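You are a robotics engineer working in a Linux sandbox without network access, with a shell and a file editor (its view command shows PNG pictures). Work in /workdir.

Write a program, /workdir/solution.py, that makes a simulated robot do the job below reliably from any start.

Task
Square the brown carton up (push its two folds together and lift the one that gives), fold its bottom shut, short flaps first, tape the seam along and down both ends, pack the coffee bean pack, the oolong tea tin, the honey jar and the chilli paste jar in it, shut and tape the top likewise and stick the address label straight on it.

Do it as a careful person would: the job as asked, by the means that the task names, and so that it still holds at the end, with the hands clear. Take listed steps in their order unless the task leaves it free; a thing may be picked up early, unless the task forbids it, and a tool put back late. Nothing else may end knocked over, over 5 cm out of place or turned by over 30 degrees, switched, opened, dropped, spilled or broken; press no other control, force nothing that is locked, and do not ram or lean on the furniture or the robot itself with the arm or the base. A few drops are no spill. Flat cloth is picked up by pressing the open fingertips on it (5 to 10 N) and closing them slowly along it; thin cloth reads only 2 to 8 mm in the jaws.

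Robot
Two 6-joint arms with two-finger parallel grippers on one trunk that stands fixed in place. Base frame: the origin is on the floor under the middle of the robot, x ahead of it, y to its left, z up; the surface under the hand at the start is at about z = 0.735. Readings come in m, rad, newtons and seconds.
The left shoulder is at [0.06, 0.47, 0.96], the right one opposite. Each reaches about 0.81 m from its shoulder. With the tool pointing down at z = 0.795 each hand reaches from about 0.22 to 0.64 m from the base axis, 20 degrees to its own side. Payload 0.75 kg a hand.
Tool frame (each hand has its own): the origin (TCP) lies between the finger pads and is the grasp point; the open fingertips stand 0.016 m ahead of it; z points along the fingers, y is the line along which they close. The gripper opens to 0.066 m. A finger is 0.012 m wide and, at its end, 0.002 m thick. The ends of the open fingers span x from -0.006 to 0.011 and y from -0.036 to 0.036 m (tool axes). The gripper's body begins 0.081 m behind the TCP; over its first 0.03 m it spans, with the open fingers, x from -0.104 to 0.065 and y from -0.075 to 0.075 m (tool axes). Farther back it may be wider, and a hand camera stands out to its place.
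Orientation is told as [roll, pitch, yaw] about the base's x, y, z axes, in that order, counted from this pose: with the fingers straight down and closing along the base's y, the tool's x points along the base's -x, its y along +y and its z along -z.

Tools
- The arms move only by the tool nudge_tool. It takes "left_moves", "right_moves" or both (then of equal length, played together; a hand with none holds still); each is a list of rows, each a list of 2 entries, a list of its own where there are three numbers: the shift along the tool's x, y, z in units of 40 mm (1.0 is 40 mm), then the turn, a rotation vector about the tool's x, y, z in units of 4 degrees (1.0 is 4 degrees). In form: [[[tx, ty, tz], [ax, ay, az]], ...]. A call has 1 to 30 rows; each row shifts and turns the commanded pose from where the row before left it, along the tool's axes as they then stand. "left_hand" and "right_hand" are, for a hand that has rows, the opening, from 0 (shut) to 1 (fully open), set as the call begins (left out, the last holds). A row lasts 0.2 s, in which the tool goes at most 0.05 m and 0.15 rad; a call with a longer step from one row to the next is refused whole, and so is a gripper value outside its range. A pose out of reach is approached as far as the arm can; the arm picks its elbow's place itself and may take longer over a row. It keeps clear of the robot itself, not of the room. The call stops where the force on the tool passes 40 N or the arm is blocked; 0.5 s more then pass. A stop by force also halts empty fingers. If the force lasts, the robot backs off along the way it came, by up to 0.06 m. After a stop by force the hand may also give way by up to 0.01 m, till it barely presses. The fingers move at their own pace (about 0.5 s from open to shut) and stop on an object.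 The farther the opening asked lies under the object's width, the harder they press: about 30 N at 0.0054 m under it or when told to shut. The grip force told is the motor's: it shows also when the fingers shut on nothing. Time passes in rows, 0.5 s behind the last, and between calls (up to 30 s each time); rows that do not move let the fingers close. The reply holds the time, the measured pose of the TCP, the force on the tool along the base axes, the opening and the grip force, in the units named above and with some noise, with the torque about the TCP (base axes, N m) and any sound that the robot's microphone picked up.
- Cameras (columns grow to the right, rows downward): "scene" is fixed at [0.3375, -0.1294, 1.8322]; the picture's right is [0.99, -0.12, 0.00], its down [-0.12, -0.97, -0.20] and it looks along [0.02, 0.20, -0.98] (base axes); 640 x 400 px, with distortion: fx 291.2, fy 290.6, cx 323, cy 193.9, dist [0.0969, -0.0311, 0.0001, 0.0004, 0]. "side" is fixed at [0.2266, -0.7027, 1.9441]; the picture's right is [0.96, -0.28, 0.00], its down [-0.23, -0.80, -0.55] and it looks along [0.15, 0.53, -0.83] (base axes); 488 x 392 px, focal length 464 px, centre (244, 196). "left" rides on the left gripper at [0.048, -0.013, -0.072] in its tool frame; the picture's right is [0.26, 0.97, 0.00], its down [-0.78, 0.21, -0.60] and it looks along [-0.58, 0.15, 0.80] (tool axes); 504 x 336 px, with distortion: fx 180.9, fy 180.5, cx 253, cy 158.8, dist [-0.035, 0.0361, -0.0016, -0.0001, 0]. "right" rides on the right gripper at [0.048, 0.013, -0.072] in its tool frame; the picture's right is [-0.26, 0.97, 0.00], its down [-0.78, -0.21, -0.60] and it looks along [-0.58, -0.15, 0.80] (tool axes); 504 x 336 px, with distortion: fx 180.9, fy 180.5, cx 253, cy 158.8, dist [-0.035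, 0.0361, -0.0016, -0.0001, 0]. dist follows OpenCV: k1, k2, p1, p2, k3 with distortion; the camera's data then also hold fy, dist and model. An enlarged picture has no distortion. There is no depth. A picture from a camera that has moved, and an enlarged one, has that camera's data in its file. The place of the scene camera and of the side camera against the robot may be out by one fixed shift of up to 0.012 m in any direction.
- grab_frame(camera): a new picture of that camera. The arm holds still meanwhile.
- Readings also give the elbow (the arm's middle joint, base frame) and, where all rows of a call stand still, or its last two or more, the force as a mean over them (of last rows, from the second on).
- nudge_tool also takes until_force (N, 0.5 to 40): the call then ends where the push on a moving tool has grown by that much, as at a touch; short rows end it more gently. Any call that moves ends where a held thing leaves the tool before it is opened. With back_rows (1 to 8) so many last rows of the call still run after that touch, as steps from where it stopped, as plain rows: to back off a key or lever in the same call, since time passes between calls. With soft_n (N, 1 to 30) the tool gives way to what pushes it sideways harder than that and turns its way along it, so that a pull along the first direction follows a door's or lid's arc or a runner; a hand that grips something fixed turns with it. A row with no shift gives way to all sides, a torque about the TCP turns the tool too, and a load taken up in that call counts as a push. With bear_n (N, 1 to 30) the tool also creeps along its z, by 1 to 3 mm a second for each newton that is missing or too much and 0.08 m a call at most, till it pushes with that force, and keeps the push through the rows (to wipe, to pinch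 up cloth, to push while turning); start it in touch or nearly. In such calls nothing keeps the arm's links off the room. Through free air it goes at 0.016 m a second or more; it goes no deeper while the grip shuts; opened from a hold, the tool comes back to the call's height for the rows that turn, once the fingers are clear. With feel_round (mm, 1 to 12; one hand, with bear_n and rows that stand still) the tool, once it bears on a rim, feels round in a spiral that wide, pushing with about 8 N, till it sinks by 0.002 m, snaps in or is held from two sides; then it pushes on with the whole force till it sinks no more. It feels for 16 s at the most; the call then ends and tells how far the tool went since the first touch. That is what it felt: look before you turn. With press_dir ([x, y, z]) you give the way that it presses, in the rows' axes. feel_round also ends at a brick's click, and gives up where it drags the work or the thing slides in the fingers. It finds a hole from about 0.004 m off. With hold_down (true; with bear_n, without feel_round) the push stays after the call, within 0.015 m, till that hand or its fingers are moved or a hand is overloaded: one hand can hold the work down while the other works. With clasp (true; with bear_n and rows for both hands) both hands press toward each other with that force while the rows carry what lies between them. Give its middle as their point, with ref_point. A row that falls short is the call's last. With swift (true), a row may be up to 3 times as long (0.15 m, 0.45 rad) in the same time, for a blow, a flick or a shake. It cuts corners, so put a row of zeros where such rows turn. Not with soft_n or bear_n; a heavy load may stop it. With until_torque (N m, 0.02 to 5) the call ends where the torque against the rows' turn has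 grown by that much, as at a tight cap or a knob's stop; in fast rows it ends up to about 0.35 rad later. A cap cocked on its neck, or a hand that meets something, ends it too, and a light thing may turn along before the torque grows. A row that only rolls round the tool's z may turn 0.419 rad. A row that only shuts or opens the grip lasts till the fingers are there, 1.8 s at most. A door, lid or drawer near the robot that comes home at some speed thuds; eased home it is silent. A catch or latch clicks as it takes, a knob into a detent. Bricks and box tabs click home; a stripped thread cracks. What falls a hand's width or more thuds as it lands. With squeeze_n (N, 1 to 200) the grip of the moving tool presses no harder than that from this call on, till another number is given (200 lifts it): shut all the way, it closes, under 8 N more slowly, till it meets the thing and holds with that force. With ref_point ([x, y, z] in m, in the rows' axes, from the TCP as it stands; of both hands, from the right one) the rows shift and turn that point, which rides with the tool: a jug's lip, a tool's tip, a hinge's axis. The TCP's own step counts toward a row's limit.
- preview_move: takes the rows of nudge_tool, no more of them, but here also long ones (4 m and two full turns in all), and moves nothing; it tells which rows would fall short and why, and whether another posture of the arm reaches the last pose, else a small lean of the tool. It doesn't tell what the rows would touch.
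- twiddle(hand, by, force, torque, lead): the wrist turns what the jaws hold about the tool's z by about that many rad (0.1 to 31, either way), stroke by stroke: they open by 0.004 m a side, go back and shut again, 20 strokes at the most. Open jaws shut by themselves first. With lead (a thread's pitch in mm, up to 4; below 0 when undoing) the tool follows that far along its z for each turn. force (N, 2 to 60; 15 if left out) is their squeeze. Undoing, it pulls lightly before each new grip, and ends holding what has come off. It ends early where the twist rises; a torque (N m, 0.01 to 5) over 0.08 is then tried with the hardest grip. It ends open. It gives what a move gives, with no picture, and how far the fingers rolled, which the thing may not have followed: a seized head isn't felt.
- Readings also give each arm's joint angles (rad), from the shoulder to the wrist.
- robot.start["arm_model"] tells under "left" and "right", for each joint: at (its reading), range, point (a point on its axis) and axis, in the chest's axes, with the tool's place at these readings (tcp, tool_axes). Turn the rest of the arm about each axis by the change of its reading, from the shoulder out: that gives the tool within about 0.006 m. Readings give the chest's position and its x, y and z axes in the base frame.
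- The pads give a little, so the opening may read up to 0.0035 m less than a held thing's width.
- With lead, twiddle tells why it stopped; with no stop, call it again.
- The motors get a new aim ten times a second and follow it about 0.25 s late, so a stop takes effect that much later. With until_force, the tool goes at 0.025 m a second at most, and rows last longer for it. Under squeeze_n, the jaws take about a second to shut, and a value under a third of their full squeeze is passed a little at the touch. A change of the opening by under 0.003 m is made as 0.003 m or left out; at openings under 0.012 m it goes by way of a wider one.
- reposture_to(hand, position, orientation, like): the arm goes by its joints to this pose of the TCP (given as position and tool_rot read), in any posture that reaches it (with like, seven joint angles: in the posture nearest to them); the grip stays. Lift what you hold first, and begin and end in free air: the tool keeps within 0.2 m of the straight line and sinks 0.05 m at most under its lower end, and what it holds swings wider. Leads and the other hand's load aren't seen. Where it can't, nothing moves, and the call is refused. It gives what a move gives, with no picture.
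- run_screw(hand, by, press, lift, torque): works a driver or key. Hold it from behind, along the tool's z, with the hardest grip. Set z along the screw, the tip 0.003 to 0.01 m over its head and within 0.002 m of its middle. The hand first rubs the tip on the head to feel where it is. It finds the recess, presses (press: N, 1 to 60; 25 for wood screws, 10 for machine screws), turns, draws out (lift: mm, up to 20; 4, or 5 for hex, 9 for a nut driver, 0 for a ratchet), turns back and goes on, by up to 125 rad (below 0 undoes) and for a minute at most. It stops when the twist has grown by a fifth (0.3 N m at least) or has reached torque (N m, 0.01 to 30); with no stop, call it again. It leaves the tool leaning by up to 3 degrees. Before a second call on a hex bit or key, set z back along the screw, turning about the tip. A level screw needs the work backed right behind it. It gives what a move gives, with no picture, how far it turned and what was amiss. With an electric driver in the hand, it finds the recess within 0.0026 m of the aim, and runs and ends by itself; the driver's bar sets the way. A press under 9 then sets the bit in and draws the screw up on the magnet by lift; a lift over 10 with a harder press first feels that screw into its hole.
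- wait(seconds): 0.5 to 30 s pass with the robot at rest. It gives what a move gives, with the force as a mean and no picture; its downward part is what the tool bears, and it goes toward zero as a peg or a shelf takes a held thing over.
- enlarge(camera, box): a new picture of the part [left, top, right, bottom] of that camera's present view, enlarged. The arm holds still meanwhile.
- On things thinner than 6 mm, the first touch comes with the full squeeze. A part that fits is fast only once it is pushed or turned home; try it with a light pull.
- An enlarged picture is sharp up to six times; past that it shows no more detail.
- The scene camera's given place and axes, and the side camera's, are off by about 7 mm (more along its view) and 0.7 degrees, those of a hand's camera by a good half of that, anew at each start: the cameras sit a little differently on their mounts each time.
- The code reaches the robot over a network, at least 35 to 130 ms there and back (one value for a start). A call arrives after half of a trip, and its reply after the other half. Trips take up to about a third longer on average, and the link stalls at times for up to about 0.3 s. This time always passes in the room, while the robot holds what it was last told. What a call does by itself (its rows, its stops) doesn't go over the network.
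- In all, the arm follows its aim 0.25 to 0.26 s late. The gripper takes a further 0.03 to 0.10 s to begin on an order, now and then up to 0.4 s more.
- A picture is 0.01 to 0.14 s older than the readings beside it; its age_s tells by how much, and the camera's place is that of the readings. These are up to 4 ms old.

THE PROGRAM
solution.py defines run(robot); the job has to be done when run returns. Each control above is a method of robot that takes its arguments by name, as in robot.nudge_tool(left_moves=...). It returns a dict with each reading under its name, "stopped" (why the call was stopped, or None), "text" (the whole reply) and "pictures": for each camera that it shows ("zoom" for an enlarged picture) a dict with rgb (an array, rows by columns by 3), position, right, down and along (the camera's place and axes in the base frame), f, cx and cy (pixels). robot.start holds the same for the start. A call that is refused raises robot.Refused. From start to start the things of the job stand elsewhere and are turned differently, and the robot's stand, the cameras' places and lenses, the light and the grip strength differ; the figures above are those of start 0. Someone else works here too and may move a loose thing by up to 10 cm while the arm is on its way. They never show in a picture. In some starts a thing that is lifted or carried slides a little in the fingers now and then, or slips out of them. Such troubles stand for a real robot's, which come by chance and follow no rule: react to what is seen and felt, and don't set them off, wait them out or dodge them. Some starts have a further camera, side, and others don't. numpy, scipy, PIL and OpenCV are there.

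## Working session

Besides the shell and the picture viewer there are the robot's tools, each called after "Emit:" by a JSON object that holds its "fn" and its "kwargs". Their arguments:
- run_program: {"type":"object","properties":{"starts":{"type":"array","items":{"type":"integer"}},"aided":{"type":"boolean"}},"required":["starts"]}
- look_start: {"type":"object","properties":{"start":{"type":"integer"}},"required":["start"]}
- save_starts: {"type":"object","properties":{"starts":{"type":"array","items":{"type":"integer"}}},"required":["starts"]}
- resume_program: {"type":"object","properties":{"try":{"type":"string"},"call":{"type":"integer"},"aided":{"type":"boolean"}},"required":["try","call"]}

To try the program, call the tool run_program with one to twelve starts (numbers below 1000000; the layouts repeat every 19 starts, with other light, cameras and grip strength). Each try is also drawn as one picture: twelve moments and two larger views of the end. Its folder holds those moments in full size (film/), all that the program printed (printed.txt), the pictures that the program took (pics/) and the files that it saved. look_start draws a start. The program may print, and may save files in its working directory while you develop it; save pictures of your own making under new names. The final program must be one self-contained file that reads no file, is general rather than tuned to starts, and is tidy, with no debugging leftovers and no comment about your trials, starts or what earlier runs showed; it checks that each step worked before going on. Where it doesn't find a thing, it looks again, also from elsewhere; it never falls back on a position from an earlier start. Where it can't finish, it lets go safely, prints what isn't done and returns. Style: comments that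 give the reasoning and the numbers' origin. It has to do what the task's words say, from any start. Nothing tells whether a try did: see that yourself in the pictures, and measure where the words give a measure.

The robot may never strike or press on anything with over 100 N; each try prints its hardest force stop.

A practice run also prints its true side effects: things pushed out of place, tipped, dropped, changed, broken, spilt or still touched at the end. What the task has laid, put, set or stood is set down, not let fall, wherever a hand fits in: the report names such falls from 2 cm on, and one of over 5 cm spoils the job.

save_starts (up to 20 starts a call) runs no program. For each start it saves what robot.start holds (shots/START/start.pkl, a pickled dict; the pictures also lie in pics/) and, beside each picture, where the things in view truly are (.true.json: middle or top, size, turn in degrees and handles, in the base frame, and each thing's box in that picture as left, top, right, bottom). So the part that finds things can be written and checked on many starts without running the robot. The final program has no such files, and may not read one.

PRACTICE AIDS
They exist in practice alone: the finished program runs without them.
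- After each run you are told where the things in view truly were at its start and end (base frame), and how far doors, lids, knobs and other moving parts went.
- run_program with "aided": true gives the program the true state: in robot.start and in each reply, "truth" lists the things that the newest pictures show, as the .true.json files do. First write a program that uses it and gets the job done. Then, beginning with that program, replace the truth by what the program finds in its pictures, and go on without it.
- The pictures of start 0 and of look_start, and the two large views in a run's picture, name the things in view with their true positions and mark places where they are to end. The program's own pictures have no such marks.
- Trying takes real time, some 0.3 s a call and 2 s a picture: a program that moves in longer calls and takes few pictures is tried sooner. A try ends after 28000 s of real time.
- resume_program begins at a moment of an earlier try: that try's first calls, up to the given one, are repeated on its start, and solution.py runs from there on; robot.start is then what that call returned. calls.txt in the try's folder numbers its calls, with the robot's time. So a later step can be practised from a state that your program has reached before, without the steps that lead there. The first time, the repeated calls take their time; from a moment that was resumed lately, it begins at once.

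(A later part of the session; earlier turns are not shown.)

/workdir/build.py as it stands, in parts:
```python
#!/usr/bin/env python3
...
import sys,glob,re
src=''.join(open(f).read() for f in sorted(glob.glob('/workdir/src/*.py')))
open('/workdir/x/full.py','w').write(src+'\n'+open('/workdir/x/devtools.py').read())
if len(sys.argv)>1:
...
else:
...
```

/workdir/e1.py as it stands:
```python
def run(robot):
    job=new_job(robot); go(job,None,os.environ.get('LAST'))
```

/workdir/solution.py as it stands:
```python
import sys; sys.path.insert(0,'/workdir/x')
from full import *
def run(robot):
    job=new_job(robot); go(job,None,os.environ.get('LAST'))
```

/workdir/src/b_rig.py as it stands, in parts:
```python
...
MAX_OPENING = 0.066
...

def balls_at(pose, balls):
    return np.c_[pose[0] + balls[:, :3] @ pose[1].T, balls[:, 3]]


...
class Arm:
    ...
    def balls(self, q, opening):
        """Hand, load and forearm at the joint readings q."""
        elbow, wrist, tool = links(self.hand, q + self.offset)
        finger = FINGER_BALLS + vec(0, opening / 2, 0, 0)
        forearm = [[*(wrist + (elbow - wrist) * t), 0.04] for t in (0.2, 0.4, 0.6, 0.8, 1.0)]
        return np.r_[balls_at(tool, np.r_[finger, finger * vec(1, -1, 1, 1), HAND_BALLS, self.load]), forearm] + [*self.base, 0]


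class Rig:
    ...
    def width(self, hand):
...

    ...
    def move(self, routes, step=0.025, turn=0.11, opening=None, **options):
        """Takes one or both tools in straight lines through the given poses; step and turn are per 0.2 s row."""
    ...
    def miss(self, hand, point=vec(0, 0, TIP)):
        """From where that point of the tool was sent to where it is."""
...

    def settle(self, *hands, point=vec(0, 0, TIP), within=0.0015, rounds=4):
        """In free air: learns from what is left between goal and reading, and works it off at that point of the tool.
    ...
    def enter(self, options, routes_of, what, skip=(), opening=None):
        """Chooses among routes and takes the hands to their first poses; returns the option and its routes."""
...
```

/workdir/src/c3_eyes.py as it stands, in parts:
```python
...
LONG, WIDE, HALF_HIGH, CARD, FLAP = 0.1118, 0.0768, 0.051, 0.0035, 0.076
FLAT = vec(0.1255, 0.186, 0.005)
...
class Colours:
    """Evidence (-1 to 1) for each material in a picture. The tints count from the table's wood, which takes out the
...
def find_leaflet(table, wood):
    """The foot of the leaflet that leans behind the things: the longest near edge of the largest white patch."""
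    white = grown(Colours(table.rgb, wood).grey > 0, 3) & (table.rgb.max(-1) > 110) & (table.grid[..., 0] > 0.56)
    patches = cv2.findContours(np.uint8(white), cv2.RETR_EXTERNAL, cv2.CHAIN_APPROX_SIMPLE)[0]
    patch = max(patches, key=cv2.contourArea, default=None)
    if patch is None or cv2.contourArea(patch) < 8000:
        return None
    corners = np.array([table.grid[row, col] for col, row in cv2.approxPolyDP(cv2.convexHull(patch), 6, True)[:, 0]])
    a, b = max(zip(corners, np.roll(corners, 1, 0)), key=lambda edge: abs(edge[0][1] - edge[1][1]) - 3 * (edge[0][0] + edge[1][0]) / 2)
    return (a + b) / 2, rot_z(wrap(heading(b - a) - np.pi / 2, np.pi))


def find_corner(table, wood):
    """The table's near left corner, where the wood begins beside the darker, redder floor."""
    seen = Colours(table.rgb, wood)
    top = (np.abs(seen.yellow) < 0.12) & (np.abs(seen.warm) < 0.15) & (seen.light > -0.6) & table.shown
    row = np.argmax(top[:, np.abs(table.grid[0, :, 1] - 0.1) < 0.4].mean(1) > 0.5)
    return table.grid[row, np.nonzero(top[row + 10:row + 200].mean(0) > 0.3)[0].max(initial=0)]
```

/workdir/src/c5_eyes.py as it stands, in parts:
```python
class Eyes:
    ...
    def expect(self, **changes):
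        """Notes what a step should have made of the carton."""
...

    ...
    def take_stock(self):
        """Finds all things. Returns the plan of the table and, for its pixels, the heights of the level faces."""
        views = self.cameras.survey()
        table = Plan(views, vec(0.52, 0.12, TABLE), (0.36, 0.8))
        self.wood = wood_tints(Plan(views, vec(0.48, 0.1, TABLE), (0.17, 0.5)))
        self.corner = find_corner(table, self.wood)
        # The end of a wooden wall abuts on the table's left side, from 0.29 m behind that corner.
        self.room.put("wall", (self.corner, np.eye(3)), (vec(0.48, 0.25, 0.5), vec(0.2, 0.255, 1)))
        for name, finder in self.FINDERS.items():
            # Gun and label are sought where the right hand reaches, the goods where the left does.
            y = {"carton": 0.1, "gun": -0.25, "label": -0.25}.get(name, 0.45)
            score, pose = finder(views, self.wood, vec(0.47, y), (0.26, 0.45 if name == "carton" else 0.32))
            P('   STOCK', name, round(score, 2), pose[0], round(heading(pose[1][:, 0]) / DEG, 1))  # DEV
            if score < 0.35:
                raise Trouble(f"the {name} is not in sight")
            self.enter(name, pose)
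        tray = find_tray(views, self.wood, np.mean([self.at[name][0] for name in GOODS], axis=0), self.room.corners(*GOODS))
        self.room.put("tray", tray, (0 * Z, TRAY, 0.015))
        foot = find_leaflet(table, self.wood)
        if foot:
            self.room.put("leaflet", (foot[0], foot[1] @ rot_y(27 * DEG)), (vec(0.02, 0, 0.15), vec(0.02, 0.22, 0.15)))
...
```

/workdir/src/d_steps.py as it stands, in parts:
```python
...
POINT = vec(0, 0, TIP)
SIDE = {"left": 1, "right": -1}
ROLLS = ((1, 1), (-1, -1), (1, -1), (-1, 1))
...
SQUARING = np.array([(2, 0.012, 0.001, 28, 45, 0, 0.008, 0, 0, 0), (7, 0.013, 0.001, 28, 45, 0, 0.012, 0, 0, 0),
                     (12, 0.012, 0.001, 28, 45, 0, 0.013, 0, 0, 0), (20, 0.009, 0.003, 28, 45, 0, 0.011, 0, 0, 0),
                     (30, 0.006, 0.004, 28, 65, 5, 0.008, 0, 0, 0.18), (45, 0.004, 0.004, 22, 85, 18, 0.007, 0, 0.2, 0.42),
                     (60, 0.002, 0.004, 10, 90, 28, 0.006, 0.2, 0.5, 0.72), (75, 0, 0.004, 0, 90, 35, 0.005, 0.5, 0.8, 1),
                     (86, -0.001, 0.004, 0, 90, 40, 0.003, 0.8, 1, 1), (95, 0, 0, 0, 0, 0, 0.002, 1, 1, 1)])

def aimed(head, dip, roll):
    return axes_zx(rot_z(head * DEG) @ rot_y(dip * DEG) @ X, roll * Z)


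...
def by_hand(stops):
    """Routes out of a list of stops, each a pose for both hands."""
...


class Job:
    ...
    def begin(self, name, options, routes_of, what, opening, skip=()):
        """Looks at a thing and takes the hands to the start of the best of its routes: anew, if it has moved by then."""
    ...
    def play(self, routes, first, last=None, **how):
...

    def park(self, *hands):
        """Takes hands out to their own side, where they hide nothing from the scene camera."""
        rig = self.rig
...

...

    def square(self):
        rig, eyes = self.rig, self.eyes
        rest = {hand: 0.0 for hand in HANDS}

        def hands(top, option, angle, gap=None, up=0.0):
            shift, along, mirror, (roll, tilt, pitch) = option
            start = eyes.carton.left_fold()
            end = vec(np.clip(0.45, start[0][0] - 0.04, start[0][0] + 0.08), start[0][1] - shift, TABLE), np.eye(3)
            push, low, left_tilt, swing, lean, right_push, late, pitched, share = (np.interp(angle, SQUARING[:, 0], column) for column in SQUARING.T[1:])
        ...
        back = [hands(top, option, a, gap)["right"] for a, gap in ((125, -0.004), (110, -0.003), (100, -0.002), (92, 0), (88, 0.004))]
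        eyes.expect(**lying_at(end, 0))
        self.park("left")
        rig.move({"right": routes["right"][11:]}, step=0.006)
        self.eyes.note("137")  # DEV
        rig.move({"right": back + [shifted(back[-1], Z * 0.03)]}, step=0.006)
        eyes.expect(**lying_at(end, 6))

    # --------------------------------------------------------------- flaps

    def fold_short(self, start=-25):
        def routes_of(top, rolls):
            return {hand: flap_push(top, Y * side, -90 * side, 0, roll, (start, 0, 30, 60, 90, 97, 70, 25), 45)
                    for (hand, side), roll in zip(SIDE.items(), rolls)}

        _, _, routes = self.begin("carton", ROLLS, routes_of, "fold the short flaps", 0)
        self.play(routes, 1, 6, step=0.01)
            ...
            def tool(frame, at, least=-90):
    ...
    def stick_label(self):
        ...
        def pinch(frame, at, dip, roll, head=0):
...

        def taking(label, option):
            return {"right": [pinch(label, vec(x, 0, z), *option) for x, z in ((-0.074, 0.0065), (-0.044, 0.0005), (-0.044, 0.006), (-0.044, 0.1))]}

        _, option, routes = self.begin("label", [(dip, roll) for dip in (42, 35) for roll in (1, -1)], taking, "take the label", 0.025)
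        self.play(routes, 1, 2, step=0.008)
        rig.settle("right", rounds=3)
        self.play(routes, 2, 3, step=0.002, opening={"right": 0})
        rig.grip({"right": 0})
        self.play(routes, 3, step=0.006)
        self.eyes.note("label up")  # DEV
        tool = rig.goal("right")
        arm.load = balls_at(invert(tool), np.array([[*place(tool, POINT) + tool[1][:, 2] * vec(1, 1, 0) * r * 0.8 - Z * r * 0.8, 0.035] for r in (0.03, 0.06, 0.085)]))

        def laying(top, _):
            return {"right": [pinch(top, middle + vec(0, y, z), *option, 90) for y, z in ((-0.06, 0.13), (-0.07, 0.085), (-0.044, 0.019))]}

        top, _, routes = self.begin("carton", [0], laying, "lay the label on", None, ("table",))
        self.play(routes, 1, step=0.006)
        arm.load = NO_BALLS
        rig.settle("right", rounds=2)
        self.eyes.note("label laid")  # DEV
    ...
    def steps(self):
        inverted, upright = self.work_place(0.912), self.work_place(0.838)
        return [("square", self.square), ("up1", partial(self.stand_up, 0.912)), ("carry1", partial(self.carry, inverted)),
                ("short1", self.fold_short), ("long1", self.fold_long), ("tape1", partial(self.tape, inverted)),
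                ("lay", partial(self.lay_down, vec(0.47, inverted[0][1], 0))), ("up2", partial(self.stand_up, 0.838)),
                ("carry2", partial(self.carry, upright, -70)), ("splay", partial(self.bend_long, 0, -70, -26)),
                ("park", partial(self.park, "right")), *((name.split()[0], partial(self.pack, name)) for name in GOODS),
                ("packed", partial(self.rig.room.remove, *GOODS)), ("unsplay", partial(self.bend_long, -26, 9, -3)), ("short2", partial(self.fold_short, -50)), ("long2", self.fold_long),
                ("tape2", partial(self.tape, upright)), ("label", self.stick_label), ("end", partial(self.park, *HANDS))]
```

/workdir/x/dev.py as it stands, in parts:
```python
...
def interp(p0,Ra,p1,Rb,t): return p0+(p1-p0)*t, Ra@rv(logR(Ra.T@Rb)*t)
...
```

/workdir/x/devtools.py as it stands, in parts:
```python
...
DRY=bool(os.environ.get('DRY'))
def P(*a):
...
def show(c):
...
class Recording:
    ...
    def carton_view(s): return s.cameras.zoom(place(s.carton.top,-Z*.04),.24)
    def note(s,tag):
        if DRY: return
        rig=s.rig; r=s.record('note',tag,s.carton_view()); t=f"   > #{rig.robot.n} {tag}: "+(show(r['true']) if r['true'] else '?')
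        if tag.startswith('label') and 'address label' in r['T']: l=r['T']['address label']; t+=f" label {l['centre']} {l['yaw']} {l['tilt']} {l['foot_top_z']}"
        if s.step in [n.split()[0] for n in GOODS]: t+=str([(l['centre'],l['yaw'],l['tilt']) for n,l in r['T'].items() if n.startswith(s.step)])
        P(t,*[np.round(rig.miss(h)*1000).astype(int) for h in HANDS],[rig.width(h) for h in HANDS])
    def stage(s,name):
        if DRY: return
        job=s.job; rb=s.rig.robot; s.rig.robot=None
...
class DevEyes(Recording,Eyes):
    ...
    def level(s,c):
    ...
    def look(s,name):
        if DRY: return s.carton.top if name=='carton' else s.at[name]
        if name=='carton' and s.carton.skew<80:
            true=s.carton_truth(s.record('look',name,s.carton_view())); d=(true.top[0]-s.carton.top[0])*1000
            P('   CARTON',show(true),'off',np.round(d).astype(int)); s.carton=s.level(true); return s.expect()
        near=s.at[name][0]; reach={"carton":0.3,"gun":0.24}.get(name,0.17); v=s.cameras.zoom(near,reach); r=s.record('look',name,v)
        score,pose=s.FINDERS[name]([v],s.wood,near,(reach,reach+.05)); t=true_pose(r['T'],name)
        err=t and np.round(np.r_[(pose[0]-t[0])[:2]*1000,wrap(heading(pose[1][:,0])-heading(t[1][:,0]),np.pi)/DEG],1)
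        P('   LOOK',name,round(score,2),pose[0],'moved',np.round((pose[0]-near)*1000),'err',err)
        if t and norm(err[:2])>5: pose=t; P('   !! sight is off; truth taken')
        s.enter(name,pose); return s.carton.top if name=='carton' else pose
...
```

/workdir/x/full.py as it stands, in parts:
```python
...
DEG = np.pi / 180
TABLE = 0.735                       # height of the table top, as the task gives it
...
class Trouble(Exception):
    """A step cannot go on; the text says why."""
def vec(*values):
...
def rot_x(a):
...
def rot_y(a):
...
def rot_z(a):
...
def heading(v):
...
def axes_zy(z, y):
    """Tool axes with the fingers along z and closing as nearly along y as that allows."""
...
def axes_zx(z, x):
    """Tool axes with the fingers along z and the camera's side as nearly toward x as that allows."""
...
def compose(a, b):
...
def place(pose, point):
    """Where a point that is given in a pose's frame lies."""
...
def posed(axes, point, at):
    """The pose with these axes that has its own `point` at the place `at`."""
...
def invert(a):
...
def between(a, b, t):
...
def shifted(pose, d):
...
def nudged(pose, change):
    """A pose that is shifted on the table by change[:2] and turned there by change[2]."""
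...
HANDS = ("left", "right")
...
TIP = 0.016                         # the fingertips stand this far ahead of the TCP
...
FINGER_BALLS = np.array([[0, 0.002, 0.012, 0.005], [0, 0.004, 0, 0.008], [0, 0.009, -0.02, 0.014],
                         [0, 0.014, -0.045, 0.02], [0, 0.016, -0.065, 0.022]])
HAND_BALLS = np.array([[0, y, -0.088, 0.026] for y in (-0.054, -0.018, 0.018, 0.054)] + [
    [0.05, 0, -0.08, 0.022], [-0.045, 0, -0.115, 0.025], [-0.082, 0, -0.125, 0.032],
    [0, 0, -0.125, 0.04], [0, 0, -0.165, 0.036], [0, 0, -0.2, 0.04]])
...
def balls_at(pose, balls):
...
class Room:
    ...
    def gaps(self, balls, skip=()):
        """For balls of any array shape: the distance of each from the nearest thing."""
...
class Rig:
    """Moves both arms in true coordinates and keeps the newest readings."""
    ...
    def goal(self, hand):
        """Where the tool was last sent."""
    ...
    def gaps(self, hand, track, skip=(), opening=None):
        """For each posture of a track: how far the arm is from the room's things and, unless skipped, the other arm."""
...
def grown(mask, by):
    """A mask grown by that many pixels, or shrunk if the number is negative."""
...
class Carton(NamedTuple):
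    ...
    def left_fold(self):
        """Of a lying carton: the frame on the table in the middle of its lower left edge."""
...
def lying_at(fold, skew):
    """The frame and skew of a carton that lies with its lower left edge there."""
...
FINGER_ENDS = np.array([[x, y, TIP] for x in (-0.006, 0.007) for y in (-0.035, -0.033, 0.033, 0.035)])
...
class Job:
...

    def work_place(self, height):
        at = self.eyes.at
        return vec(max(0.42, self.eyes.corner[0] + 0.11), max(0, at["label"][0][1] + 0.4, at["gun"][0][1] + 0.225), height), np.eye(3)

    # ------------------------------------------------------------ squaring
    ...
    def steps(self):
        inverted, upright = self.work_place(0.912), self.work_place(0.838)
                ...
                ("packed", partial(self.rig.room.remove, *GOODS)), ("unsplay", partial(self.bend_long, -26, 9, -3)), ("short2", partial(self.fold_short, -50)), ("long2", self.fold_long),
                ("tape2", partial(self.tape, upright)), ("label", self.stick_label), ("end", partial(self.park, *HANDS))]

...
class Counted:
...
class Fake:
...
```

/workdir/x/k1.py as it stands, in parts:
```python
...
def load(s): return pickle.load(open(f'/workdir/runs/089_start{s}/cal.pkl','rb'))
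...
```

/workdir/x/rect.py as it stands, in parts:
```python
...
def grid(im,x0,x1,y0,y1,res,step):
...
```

```bash
cd /workdir; python3 - <<'E'
s=open('src/d_steps.py').read()
s=s.replace('''        def taking(label, option):
            return {"right": [pinch(label, vec(x, 0, z), *option) for x, z in ((-0.074, 0.0065), (-0.044, 0.0005), (-0.044, 0.006), (-0.044, 0.1))]}

        _, option, routes = self.begin("label", [(dip, roll) for dip in (42, 35) for roll in (1, -1)], taking, "take the label", 0.025)
''','''        def taking(label, option):
            ahead = rot_z(option[2] * DEG) @ X
            return {"right": [pinch(label, vec(-0.044, 0, z) - ahead * back, *option) for back, z in ((0.03, 0.0065), (0, 0.0005), (0, 0.006), (0, 0.1))]}

        options = [(dip, roll, head) for head in (0, -20, 20, -35, 35) for dip in (42, 35) for roll in (1, -1)]
        _, option, routes = self.begin("label", options, taking, "take the label", 0.025)
''')
s=s.replace('''        tool = rig.goal("right")
        arm.load = balls_at(invert(tool), np.array([[*place(tool, POINT) + tool[1][:, 2] * vec(1, 1, 0) * r * 0.8 - Z * r * 0.8, 0.035] for r in (0.03, 0.06, 0.085)]))
''','''        tool = rig.goal("right")
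        arm.load = balls_at(invert(tool), np.array([[*place(tool, POINT) + vec(0.6, 0, -0.8) * r, 0.035] for r in (0.03, 0.06, 0.085)]))
''')
s=s.replace('''pinch(top, middle + vec(0, y, z), *option, 90) for''','''pinch(top, middle + vec(0, y, z), *option[:2], option[2] + 90) for''')
open('src/d_steps.py','w').write(s)
E
./build.py -; cd x; time python3 maps.py strip15 strip40 turn carry bend pack label lay
```

```text
strip15 (0.912, 0.838) y (-0.04, 0, 0.04, 0.08, 0.12, 0.16)
0.38  1.0  1.0  1.0  1.0  1.0  1.0  |  0.8  0.8  0.8  0.8  0.8  0.8 
0.4  1.0  1.0  1.0  1.0  1.0  1.0  |  1.0  1.0  1.0  1.0  1.0  1.0 
0.42  1.0  1.0  1.0  1.0  1.0  1.0  |  1.0  1.0  1.0  1.0  1.0  1.0 
0.44  1.0  1.0  1.0  1.0  1.0  1.0  |  1.0  1.0  1.0  1.0  1.0  1.0 
0.46  1.0  1.0  1.0  1.0  1.0  0.4  |  1.0  1.0  1.0  1.0  1.0  1.0 
strip40 (0.912, 0.838) y (-0.04, 0, 0.04, 0.08, 0.12, 0.16)
0.38  1.0  1.0  1.0  1.0  1.0  1.0  |  1.0  1.0  1.0  1.0  1.0  1.0 
0.4  1.0  1.0  1.0  1.0  1.0  1.0  |  1.0  1.0  1.0  1.0  1.0  1.0 
0.42  1.0  1.0  1.0  1.0  1.0   -i  |  1.0  1.0  1.0  1.0  1.0  1.0 
0.44  1.0  1.0  1.0  1.0  1.0   -t  |  1.0  1.0  1.0  1.0  1.0  1.0 
0.46  1.0  1.0  1.0  1.0  1.0   -t  |  1.0  1.0  1.0  1.0  1.0  1.0 
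turn (0.912, 0.838) y (-0.04, 0, 0.04, 0.08, 0.12, 0.16)
0.38  1.0  1.0  1.0  1.0  1.0  1.0  |  1.0  1.0  1.0  1.0  1.0  1.0 
0.4  1.0  1.0  1.0  1.0  1.0  1.0  |  1.0  1.0  1.0  1.0  1.0  0.9 
0.42  1.0  1.0  1.0  1.0  1.0  1.0  |  1.0  1.0  1.0  1.0  1.0  0.6 
0.44  1.0  1.0  1.0  1.0  1.0  0.8  |  0.7  1.0  1.0  1.0  0.8  0.2 
0.46  0.8  1.0  1.0  1.0  1.0  0.2  |  0.2  0.7  1.0  0.9  0.4   -t 
carry (0.912, 0.838) y (-0.04, 0, 0.04, 0.08, 0.12, 0.16)
0.38  1.0  1.0  1.0  1.0  1.0  1.0  |  1.0  1.0  1.0  1.0  1.0   -t 
0.4  1.0  1.0  1.0  1.0  1.0  1.0  |  1.0  1.0  1.0  1.0  1.0   -t 
0.42  1.0  1.0  1.0  1.0  1.0  1.0  |  1.0  1.0  1.0  1.0  0.6   -t 
0.44  1.0  1.0  1.0  1.0  1.0  0.7  |  1.0  1.0  1.0  1.0   -t   -t 
0.46  1.0  1.0  1.0  1.0  1.0   -t  |  1.0  1.0  1.0  1.0  0.8   -t 
bend (0.838,) y (-0.04, 0, 0.04, 0.08, 0.12, 0.16)
0.38  1.0  1.0  1.0  1.0  1.0  1.0 
0.4  0.8  1.0  1.0  1.0  1.0  1.0 
0.42   -l  1.0  1.0  1.0  1.0  1.0 
0.44   -l  0.4  1.0  1.0  1.0  1.0 
0.46   -l   -l  0.5  1.0  1.0  1.0 
pack (0.838,) y (-0.04, 0, 0.04, 0.08, 0.12, 0.16)
0.38  0.5  0.6  0.7  0.7  0.7  0.7 
0.4  0.2  0.6  0.7  0.7  0.7  0.7 
0.42   -b  0.5  0.6  0.7  0.7  0.7 
0.44   -b  0.5  0.6  0.7  0.7  0.7 
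0.46   -b   -b  0.5  0.6  0.7  0.7 
label (0.838,) y (-0.04, 0, 0.04, 0.08, 0.12, 0.16)
0.38  1.0  1.0  1.0  1.0  1.0   -t 
0.4  1.0  1.0  1.0  1.0  1.0   -t 
0.42  1.0  1.0  1.0  1.0  0.6   -t 
0.44  1.0  1.0  1.0  1.0   -t   -t 
0.46  1.0  1.0  1.0  0.8   -t   -t 
lay (0.912,) y (-0.04, 0, 0.04, 0.08, 0.12, 0.16)
0.38  1.0  1.0  1.0  1.0  1.0  0.9 
0.4  1.0  1.0  1.0  1.0  1.0  0.9 
0.42  1.0  1.0  1.0  1.0  1.0  0.9 
0.44  1.0  1.0  1.0  1.0  1.0  0.9 
0.46  1.0  1.0  1.0  1.0  1.0  0.9 
real	2m24.299s
user	2m24.171s
sys	0m0.192s
```

```bash
cd /workdir; python3 - <<'E'
s=open('src/d_steps.py').read()
s=s.replace('''    def work_place(self, height):
        at = self.eyes.at
        return vec(max(0.42, self.eyes.corner[0] + 0.11), max(0, at["label"][0][1] + 0.4, at["gun"][0][1] + 0.225), height), np.eye(3)
''','''    def work_place(self, height, taping=False):
        at = self.eyes.at
        y = max(0.02, at["gun"][0][1] + 0.2, min(at["label"][0][1] + 0.4, 0.2 if taping else 0.09) if height < 0.9 else 0)
        return vec(max(0.4, self.eyes.corner[0] + 0.085), y, height), np.eye(3)
''')
s=s.replace('''("tape2", partial(self.tape, upright)), ("label"''','''("tape2", partial(self.tape, self.work_place(0.838, True))), ("back", partial(self.shove, upright)), ("label"''')
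open('src/d_steps.py','w').write(s)
E
./build.py -; cd x; cat > sq1.py <<'E'
from full import *
rig=Rig(Counted(Fake(7)))
def hb(pose):
    f=FINGER_BALLS+vec(0,.033,0,0); return balls_at(pose,np.r_[f,f*vec(1,-1,1,1),HAND_BALLS])
def left(al,mirror,swing=45,tilt=28,push=-.006):
    across=rot_z(-mirror*swing*DEG)@-Y; axes=axes_zy(across*np.tan(tilt*DEG)-Z,-across*mirror); corner=vec(-.005,.033*mirror,TIP)
    return hb(posed(axes,corner,vec(al,.186-push,-.004-((FINGER_ENDS-corner)@axes[2]).min())))
def right(al,roll,tilt=15):
    return hb(posed(axes_zx(Y*np.tan(tilt*DEG)-Z,-X*roll),vec(0,-.033*roll,TIP),vec(al,.186-.378,.004)))
for L in range(19):
    rig.room.things,at,corner,carton=pickle.load(open(f'lay/{L}.pkl','rb')); F=at['carton']
    g=lambda B,F=F:rig.room.gaps(balls_at(F,B),('carton','table')).min()*1000
    print(L,'left',*[' '.join('%3.0f'%min(g(left(al,m,sw)),99) for al in(-.04,0,.04))+' |' for m,sw in((1,45),(-1,45),(1,65),(-1,65))],'right',*[' '.join('%3.0f'%g(right(al,r,t)) for al in(-.04,-.02,0))+' |' for r,t in((1,15),(1,8))])
E
python3 sq1.py
```

```text
0 left  87  90  99 |  80  80  89 |  80  88  99 |  83  93  99 | right  14  15   6 |  21  22   9 |
1 left  98  87  86 |  40  80  99 |  91  99  97 |  55  95  95 | right  15  16   9 |  22  23  12 |
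2 left -16  -3   0 | -13  -6 -15 |   2  -2  -1 |  -1  -2   2 | right  37  34  27 |  44  42  29 |
3 left   8 -12   0 |  31   9   6 |  12   5   5 |  44  14   4 | right  20  19  11 |  28  27  13 |
4 left  17   9  19 |  36  21   8 |  23  13  27 |  49  28  13 | right   4 -12 -17 |   8  -7 -14 |
5 left  63  71  79 |  57  60  65 |  68  68  82 |  66  69  76 | right  50  45  41 |  59  54  50 |
6 left   2   4  15 |  -5 -19  -3 |   3   7  10 |  -0  -7  -2 | right  24   5 -12 |  26   8  -8 |
7 left  61  50  50 |  55  70  53 |  67  57  61 |  69  73  65 | right  23  21  20 |  30  29  24 |
8 left -19  -3   3 |   3  -6 -19 |  -8   1   5 |   4  -4 -10 | right  35  33  14 |  43  36  18 |
9 left  31  30  37 |  47  35  35 |  45  40  29 |  55  32  34 | right  11  -3 -13 |  16   3  -7 |
10 left  67  70  85 |  84  70  67 |  77  77  83 |  80  78  77 | right  37  19   2 |  40  23   7 |
11 left  57  61  64 |  68  64  59 |  73  61  59 |  70  58  62 | right  16  -2 -14 |  20   3 -10 |
12 left  33  48  54 |  41  32  38 |  44  48  54 |  50  40  47 | right  50  33  15 |  54  36  20 |
13 left  57  52  56 |  65  59  54 |  66  61  69 |  74  67  64 | right  37  37  29 |  45  45  32 |
14 left  99  93  98 |  84  99  99 |  99  99  99 |  96  99  99 | right  16  15  15 |  24  23  22 |
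15 left   2  -7   5 |  14  -2  -1 |   2   3  10 |  17  -1   4 | right  15  -3 -14 |  18   2 -10 |
16 left   1  -5  10 |  27  12   3 |   9   6  14 |  36  16   5 | right  19  18   5 |  27  26   7 |
17 left  39  50  53 |  29  39  39 |  39  46  52 |  45  47  58 | right   8 -10 -20 |  10  -7 -17 |
18 left  38  31  41 |  39  41  37 |  46  48  35 |  54  41  35 | right  -6 -14 -21 |  -1 -11 -17 |
```

```bash
cd /workdir/x; cat > sq2.py <<'E'
exec(open('sq1.py').read().split('for L in')[0])
outline=np.array([[x,y,0,0] for x in np.linspace(-.1255,.1255,26) for y in(-.186,.186)])
for L in range(19):
    rig.room.things,at,corner,carton=pickle.load(open(f'lay/{L}.pkl','rb')); F=at['carton']; yaw0=heading(F[1][:,0])/DEG
    g=lambda B,F:rig.room.gaps(balls_at(F,B),('carton','table')).min()*1000
    Ls={al:[left(al,m) for m in(1,-1)] for al in(-.03,0,.03)}; Rs={al:right(al,1) for al in Ls}
    def hands(F): return max(min(max(g(b,F) for b in Ls[al]),g(Rs[al],F),12)-abs(al)*60 for al in Ls)
    res=[]; o0=g(outline,F)
    for dx in np.arange(-.04,.121,.02):
      for dy in np.arange(-.03,.051,.01):
        for yaw in range(-20,13,4):
            G=(F[0]+vec(dx,dy,0),rot_z(yaw*DEG))
            if G[0][0]<corner[0]+.1 or g(outline,G)<min(2,o0): continue
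            res.append((hands(G)-30*np.hypot(dx,dy)-.1*abs(yaw-yaw0)-.05*abs(yaw),hands(G),dx,dy,yaw,g(outline,G)))
    b=max(res); print(L,'now %.0f (outline %.0f) yaw %.0f'%(hands(F),o0,yaw0),'best',np.round(b[1:],2))
E
time python3 sq2.py
```

```text
0 now 10 (outline 2) yaw -0 best [12.    0.    0.02  0.   21.77]
1 now 10 (outline 4) yaw 2 best [12.    0.    0.01  0.   10.35]
2 now -3 (outline 2) yaw -6 best [12.   -0.04 -0.01  4.    7.48]
3 now 10 (outline -4) yaw -1 best [12.   -0.02  0.    0.   -2.5 ]
4 now -6 (outline 9) yaw 6 best [12.   -0.04  0.    4.   10.53]
5 now 12 (outline 2) yaw -12 best [12.    0.    0.   -8.    3.22]
6 now 1 (outline 4) yaw 1 best [10.2  -0.04  0.01 12.    8.4 ]
7 now 12 (outline -5) yaw -1 best [12.    0.    0.    0.   -4.96]
8 now 1 (outline 11) yaw -2 best [12.   -0.04  0.    8.    2.85]
9 now 2 (outline 31) yaw 6 best [12.    0.    0.02  0.   46.5 ]
10 now 10 (outline 21) yaw 1 best [12.    0.    0.02  0.   40.49]
11 now 5 (outline 13) yaw -0 best [12.   -0.02  0.03  0.   43.17]
12 now 12 (outline 27) yaw -4 best [12.    0.    0.   -4.   26.91]
13 now 12 (outline 18) yaw -3 best [12.    0.    0.   -4.   16.72]
14 now 12 (outline -5) yaw -5 best [12.  0.  0. -4. -5.]
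15 now 4 (outline 15) yaw 3 best [12.   -0.04  0.    4.   18.67]
16 now 10 (outline -5) yaw -3 best [12.   -0.02  0.    0.   -2.08]
17 now -4 (outline -2) yaw -0 best [12.   -0.04  0.02  0.   18.3 ]
18 now -14 (outline 13) yaw 12 best [12.   -0.02  0.    0.    3.86]
real	0m56.732s
user	0m56.708s
sys	0m0.044s
```

```bash
cd /workdir/x; sed -i 's/if G\[0\]\[0\]<corner\[0\]+.1 or/if G[0][0]<max(corner[0]+.11,.362) or/; s/for L in range(19)/for L in (2,4,6,8,9,11,15,17,18)/; s/res.append((hands(G)-30\*np.hypot(dx,dy)/res.append((hands(G)-30*np.hypot(dx,dy)-30*abs(G[0][0]-.45)/' sq2.py; time python3 sq2.py; python3 maps.py up
```

```text
2 now -3 (outline 2) yaw -6 best [10.2   0.   -0.01  4.    4.7 ]
4 now -6 (outline 9) yaw 6 best [12.    0.08  0.03 12.   23.79]
6 now 1 (outline 4) yaw 1 best [10.2  -0.04  0.01 12.    8.4 ]
8 now 1 (outline 11) yaw -2 best [ 12.     0.04   0.   -12.     2.47]
9 now 2 (outline 31) yaw 6 best [12.   -0.04  0.    4.   32.6 ]
11 now 5 (outline 13) yaw -0 best [12.   -0.04  0.    0.   13.18]
15 now 4 (outline 15) yaw 3 best [12.   -0.04  0.    4.   18.67]
17 now -4 (outline -2) yaw -0 best [12.    0.    0.05 -4.   26.72]
18 now -14 (outline 13) yaw 12 best [12.    0.    0.01 -4.    8.25]
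up (0.912, 0.838) y (-0.04, 0, 0.04, 0.08, 0.12, 0.16)
0.38   -c   -c   -c   -c   -c   -c  |   -c   -c   -c   -c   -c   -c 
0.4   -c   -c   -c   -c   -c   -c  |   -c   -c   -c   -c   -c   -c 
0.42   -c   -c   -c   -c   -c   -c  |   -c   -c   -c   -c   -c   -c 
0.44  0.6  0.6  0.6  0.6  0.6  0.6  |  0.6  0.6  0.6  0.6  0.6  0.6 
0.46  1.0  1.0  1.0  1.0  1.0  0.8  |  1.0  1.0  1.0  1.0  1.0  1.0 
real	0m19.057s
user	0m19.033s
sys	0m0.079s
```

```bash
cd /workdir; python3 - <<'E'
s=open('src/b_rig.py').read()
s=s.replace('''def balls_at(pose, balls):''','''def hand_balls(opening):
    finger = FINGER_BALLS + vec(0, opening / 2, 0, 0)
    return np.r_[finger, finger * vec(1, -1, 1, 1), HAND_BALLS]


def balls_at(pose, balls):''')
s=s.replace('''        finger = FINGER_BALLS + vec(0, opening / 2, 0, 0)
        forearm =''','''        forearm =''')
s=s.replace("np.r_[finger, finger * vec(1, -1, 1, 1), HAND_BALLS, self.load]","np.r_[hand_balls(opening), self.load]")
open('src/b_rig.py','w').write(s)

s=open('src/d_steps.py').read()
a=s.index("    def square(self):"); b=s.index("    # --------------------------------------------------------------- flaps")
new='''    def make_room(self):
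        """Slides the flat carton, under two fingertips, to where both hands fit at its folds."""
        rig, eyes = self.rig, self.eyes
        fold = Y * FLAT[1] - Z * FLAT[2], np.eye(3)
        folds = np.array([[x, y, 0, 0] for x in np.linspace(-FLAT[0], FLAT[0], 26) for y in (-FLAT[1], FLAT[1])])
        hands = np.concatenate([balls_at(pose, hand_balls(MAX_OPENING)) for along, mirror in product(ALONG, (1, -1))
                                for pose in at_folds(fold, Squeeze(along, mirror), 2, 0.006).values()])

        def gaps(flats, balls):
            return rig.room.gaps(np.array([balls_at(flat, balls) for flat in flats]), ("carton", "table"))

        def fit(flats):
            return np.minimum(gaps(flats, hands).reshape(len(flats), 2 * len(ALONG), -1).min(2).max(1), 0.012)

        def target(flat):
            changes = np.array(list(product(np.arange(-3, 6) * 0.015, np.arange(-4, 6) * 0.01, np.arange(-6, 7) * 3 * DEG)))
            flats = [nudged(flat, change) for change in changes]
            x, yaw = flat[0][0] + changes[:, 0], heading(flat[1][:, 0]) + changes[:, 2]
            worth = (fit(flats) + np.minimum(gaps(flats, folds).min(1) - 0.005, 0) - np.maximum(max(0.365, eyes.corner[0] + 0.1) - x, 0)
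                     - 0.03 * (np.hypot(*changes.T[:2]) + np.abs(x - 0.45) / 2) - 0.005 * (np.abs(changes[:, 2]) + np.abs(yaw)))
            return flats[worth.argmax()]

        def routes_of(_, option):
            dip, rolls = option
            flat = eyes.at["carton"]
            stops = [(flat, 0.04), (flat, 0.006), (flat, -0.008), (to, -0.008), (to, 0.04)]
            return {hand: [posed(aimed(-55 * side, dip, roll), POINT, place(pose, vec(-0.03, 0.15 * side, up + 0.005 - 0.002 * side)))
                           for pose, up in stops] for (hand, side), roll in zip(SIDE.items(), rolls)}

        for _ in range(3):
            eyes.look("carton")
            flat = eyes.at["carton"]
            P('   FIT', fit([flat]))  # DEV
            if fit([flat])[0] > 0.008 and flat[0][0] > 0.355:
                return
            to = target(flat)
            P('   SLIDE', np.round((to[0] - flat[0]) * 1000), round((heading(to[1][:, 0]) - heading(flat[1][:, 0])) / DEG), fit([to]))  # DEV
            _, _, routes = self.begin("carton", [(82, rolls) for rolls in ROLLS], routes_of, "slide the flat carton", 0, ("table",))
            self.play(routes, 1, 2, step=0.012)
            self.play(routes, 2, 4, step=0.005)
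            self.play(routes, 4, step=0.012)
            eyes.enter("carton", to)
            self.park(*HANDS)

    def square(self):
        rig, eyes = self.rig, self.eyes
        rest = {hand: 0.0 for hand in HANDS}

        def end_of(shift):
            at = eyes.carton.left_fold()[0]
            return vec(np.clip(0.45, at[0] - 0.04, at[0] + 0.095), at[1] - shift, TABLE), np.eye(3)

        def hands(option, angle, gap=None, up=0.0):
            fold = between(eyes.carton.left_fold(), end_of(option[0]), np.interp(angle, SQUARING[:, 0], SQUARING[:, -1]))
            return {hand: shifted(pose, Z * (rest[hand] + up)) for hand, pose in at_folds(fold, option[1], angle, gap).items()}

        def routes_of(_, option):
            routes = by_hand([hands(option, 2, 0.008, 0.05), hands(option, 2, 0.006)] + [hands(option, a) for a in SQUARING[:-1, 0]])
            routes["left"] += [shifted(routes["left"][-1], away) for away in (Y * 0.015, vec(0, 0.02, 0.1))]
            routes["right"] += [hands(option, a)["right"] for a in (95, 105, 115, 125, 137)]
            return routes

        def swing_is_free(shift):
            wall = np.array([[x, np.cos(43 * DEG) * r, np.sin(43 * DEG) * r, 0.012]
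                             for x in np.linspace(-0.13, 0.13, 10) for r in np.linspace(0.03, 0.155, 7)])
            return rig.room.gaps(balls_at(end_of(shift), wall), ("carton", "table")).min() > 0

        wanted = eyes.carton.left_fold()[0][1] - 0.11 - self.work_place(1)[0][1]
        shifts = sorted(filter(swing_is_free, np.arange(0.02, 0.111, 0.015)), key=lambda s: abs(s - wanted))[:4] or [0.11]
        options = [(shift, Squeeze(along, mirror, *right)) for shift in shifts for along in ALONG
                   for mirror in (1, -1) for right in ((1, 5), (1, 22), (1, 35), (-1, 22))]
        _, option, routes = self.begin("carton", options, routes_of, "square the carton", MAX_OPENING, ("table",))
        rig.move(hands(option, 2, 0.007, 0.012), step=0.015)
        rig.settle(*HANDS)
        touch = hands(option, 2, 0.006)
        touch["right"] = shifted(touch["right"], -Z * 0.0082)
        rig.move({hand: shifted(pose, -Z * 0.004) for hand, pose in touch.items()}, step=0.005)
        points = option[1].points()
        for hand in HANDS:
            rest[hand] = place(rig.pose(hand), points[hand])[2] - place(touch[hand], points[hand])[2]
        P('   REST', rest)  # DEV
        rest.update({hand: np.clip(rest[hand], -0.003, 0.003) + 0.001 * (hand == "left") for hand in HANDS})
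        rig.move(hands(option, 2, 0.003), step=0.005)
        rig.settle("right", point=points["right"], within=vec(0.002, 0.0015, 0.0007), rounds=8)
        self.eyes.note("ready")  # DEV
        routes = routes_of(None, option)
        rig.move({"left": shifted(routes["left"][2], Y * 0.004)}, step=0.004)
        self.play(routes, 2, 6, step=0.006)
        P('   MISS', [np.round(rig.miss(hand, points[hand]) * 1000, 1) for hand in HANDS])  # DEV
        self.eyes.note("20", 70)  # DEV
        self.play(routes, 6, 11, step=0.006)
        self.eyes.note("86", 4)  # DEV
        rig.move({"left": routes["left"][11:]}, step=0.015)
        end = end_of(option[0])
        back = [hands(option, a, gap)["right"] for a, gap in ((125, -0.004), (110, -0.003), (100, -0.002), (92, 0), (88, 0.004))]
        eyes.expect(**lying_at(end, 0))
        self.park("left")
        rig.move({"right": routes["right"][11:]}, step=0.006)
        self.eyes.note("137")  # DEV
        rig.move({"right": back + [shifted(back[-1], Z * 0.03)]}, step=0.006)
        eyes.expect(**lying_at(end, 6))

'''
s=s[:a]+new+s[b:]
s=s.replace('''def aimed(head, dip, roll):''','''ALONG = 0, -0.03, 0.03


class Squeeze(NamedTuple):
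    """One way to take the carton by its folds."""
    along: float        # where along the folds
    mirror: int         # to which side the left hand is turned
    roll: int = 1       # which way round the right hand is
    tilt: float = 15    # how far it ends up tilted

    def points(self):
        return {"left": vec(-0.005, 0.033 * self.mirror, TIP), "right": vec(0, -0.033 * self.roll, TIP)}


def at_folds(fold, way, angle, gap=None):
    push, low, tilt, swing, lean, right_push, late, pitched, _ = (np.interp(angle, SQUARING[:, 0], column) for column in SQUARING.T[1:])
    points = way.points()
    across = rot_z(-way.mirror * swing * DEG) @ -Y
    axes = rot_x(-lean * DEG) @ axes_zy(across * np.tan(tilt * DEG) - Z, -across * way.mirror)
    at = vec(way.along, -push if gap is None else gap, low - ((FINGER_ENDS - points["left"]) @ axes[2]).min())
    left = compose(fold, posed(axes, points["left"], at))
    axes = rot_y(-25 * pitched * DEG) @ axes_zx(Y * np.tan((15 + (way.tilt - 15) * late) * DEG) - Z, -X * way.roll)
    reach = 0.15 - right_push if gap is None else 0.152 + gap
    at = vec(way.along, -0.22, CARD) + rot_x(-angle * DEG) @ -Y * reach
    return {"left": left, "right": compose(fold, posed(axes, points["right"], at))}


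def aimed(head, dip, roll):''')
s=s.replace('''return [("square", self.square),''','''return [("room", self.make_room), ("square", self.square),''')
open('src/d_steps.py','w').write(s)

s=open('x/devtools.py').read()
s=s.replace('''    def note(s,tag):
        if DRY: return''','''    def note(s,tag,skew=None):
        if DRY: return''')
s=s.replace('''[rig.width(h) for h in HANDS])
    def stage''','''[rig.width(h) for h in HANDS])
        if skew is not None and r['true'] and abs(r['true'].skew-skew)>15: raise Trouble('DEV: not opened')
    def stage''')
s=s.replace('''P('   CARTON',show(true),'off',np.round(d).astype(int)); s.carton=s.level(true); return s.expect()''','''P('   CARTON',show(true),'off',np.round(d).astype(int))
            z=true.top[1][:,2]@s.carton.top[1][:,2]
            if z<.95 or abs(true.skew)>25 or np.abs(np.subtract(true.upper,s.carton.upper)).max()>32: raise Trouble('DEV: carton is not as expected: '+show(s.carton))
            s.carton=s.level(true); return s.expect()''')
open('x/devtools.py','w').write(s)
E
python3 - <<'E'
s=open('/workdir/src/c3_eyes.py').read()
s=s.replace('''    white = grown(Colours(table.rgb, wood).grey > 0, 3) & (table.rgb.max(-1) > 110) & (table.grid[..., 0] > 0.56)''','''    seen = Colours(table.rgb, wood)
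    white = grown(seen.grey > 0, 3) & (seen.light > -0.45) & (table.grid[..., 0] > 0.56)''')
s=s.replace("top[row + 10:row + 200].mean(0) > 0.3","top[row + 10:row + 280].mean(0) > 0.2")
open('/workdir/src/c3_eyes.py','w').write(s)
s=open('/workdir/src/c5_eyes.py').read()
s=s.replace('''        for name, finder in self.FINDERS.items():
            # Gun and label are sought where the right hand reaches, the goods where the left does.
            y = {"carton": 0.1, "gun": -0.25, "label": -0.25}.get(name, 0.45)
            score, pose = finder(views, self.wood, vec(0.47, y), (0.26, 0.45 if name == "carton" else 0.32))
''','''        for name, finder in self.FINDERS.items():
            # Gun and label are sought where the right hand reaches, the goods where the left does; all before the leaflet.
            y = {"carton": 0.1, "gun": -0.25, "label": -0.25}.get(name, 0.45)
            score, pose = finder(views, self.wood, vec(self.corner[0] + 0.18, y), (0.21, 0.45 if name == "carton" else 0.32))
''')
open('/workdir/src/c5_eyes.py','w').write(s)
E
./build.py e1.py; cd x; sed -i '/^for s in (1,3,10/,$d' k15.py; python3 k15.py; python3 lays.py | cut -c1-150
```

```text
0 [0.285 0.595] True; 1 [0.213 0.547] True; 2 [0.27  0.627] True; 3 [0.22  0.533] True; 4 [0.211 0.569] True; 5 [0.286 0.603] True; 6 [0.278 0.755] True; 7 [0.237 0.646] True; 8 [0.214 0.703] True; 9 [0.337 0.541] True; 10 [0.257 0.691] True; 11 [0.315 0.523] True; 12 [0.296 0.685] True; 13 [0.227 0.772] True; 14 [0.249 0.609] True; 15 [0.288 0.689] True; 16 [0.262 0.661] True; 17 [0.262 0.606] True; 18 [0.237 0.695] True; 0 edge 0.285 flat [0.4309 0.0127] 0 gun [ 0.507  -0.2291] -3 label [ 0.4611 -0.3931] 1 tray [0.419  0.4428]
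1 edge 0.213 flat [ 0.3689 -0.0429] 2 gun [ 0.4577 -0.2832] -1 label [ 0.3846 -0.452 ] 0 tray [0.3775 0.404 ]
2 edge 0.270 flat [0.4154 0.0162] -6 gun [ 0.4905 -0.2338] 2 label [ 0.444 -0.392] 0 tray [0.394  0.3267]
3 edge 0.220 flat [ 0.3734 -0.0699] -1 gun [ 0.453  -0.3072] 2 label [ 0.3964 -0.471 ] 0 tray [0.4607 0.2555]
4 edge 0.211 flat [ 0.3755 -0.0282] 6 gun [ 0.4345 -0.2723] 5 label [ 0.386 -0.443] 0 tray [0.3755 0.3265]
5 edge 0.286 flat [0.4173 0.0098] -12 gun [ 0.5264 -0.2479] 1 label [ 0.4591 -0.3977] 0 tray [0.5038 0.4007]
6 edge 0.278 flat [0.4519 0.1582] 1 gun [ 0.5095 -0.0847] 3 label [ 0.4544 -0.2529] 1 tray [0.4273 0.4768]
7 edge 0.237 flat [0.3751 0.0583] -1 gun [ 0.4664 -0.1765] 4 label [ 0.4069 -0.3493] -1 tray [0.3963 0.461 ]
8 edge 0.214 flat [0.363  0.1077] -2 gun [ 0.4346 -0.1469] 1 label [ 0.3843 -0.2969] -1 tray [0.3543 0.4373]
9 edge 0.337 flat [ 0.5035 -0.0455] 6 gun [ 0.56  -0.312] 3 label [ 0.5178 -0.4788] 0 tray [0.5128 0.343 ]
10 edge 0.257 flat [0.4307 0.1053] 1 gun [ 0.497  -0.1552] 1 label [ 0.4325 -0.3015] 0 tray [0.4145 0.534 ]
11 edge 0.315 flat [ 0.4866 -0.0637] 0 gun [ 0.5299 -0.3168] 2 label [ 0.482  -0.4739] 0 tray [0.544  0.3433]
12 edge 0.296 flat [0.4569 0.1505] -4 gun [ 0.5131 -0.121 ] 0 label [ 0.4743 -0.279 ] 0 tray [0.4883 0.5325]
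13 edge 0.227 flat [0.3815 0.1851] -3 gun [ 0.4632 -0.0779] -2 label [ 0.397  -0.2366] 0 tray [0.373 0.577]
14 edge 0.249 flat [0.3922 0.0108] -5 gun [ 0.4811 -0.2305] -3 label [ 0.4199 -0.3852] 1 tray [0.5315 0.453 ]
15 edge 0.288 flat [0.4514 0.0931] 3 gun [ 0.5066 -0.1595] 3 label [ 0.462  -0.3159] 0 tray [0.4768 0.4128]
16 edge 0.262 flat [0.4066 0.0625] -3 gun [ 0.4726 -0.1754] 1 label [ 0.4354 -0.3331] 0 tray [0.4828 0.3932]
17 edge 0.262 flat [0.4376 0.0108] 0 gun [ 0.4766 -0.2274] -4 label [ 0.4391 -0.4028] 1 tray [0.3827 0.3815]
18 edge 0.237 flat [0.3925 0.1021] 12 gun [ 0.4622 -0.1416] -1 label [ 0.4125 -0.3045] 0 tray [0.3912 0.4795]
```

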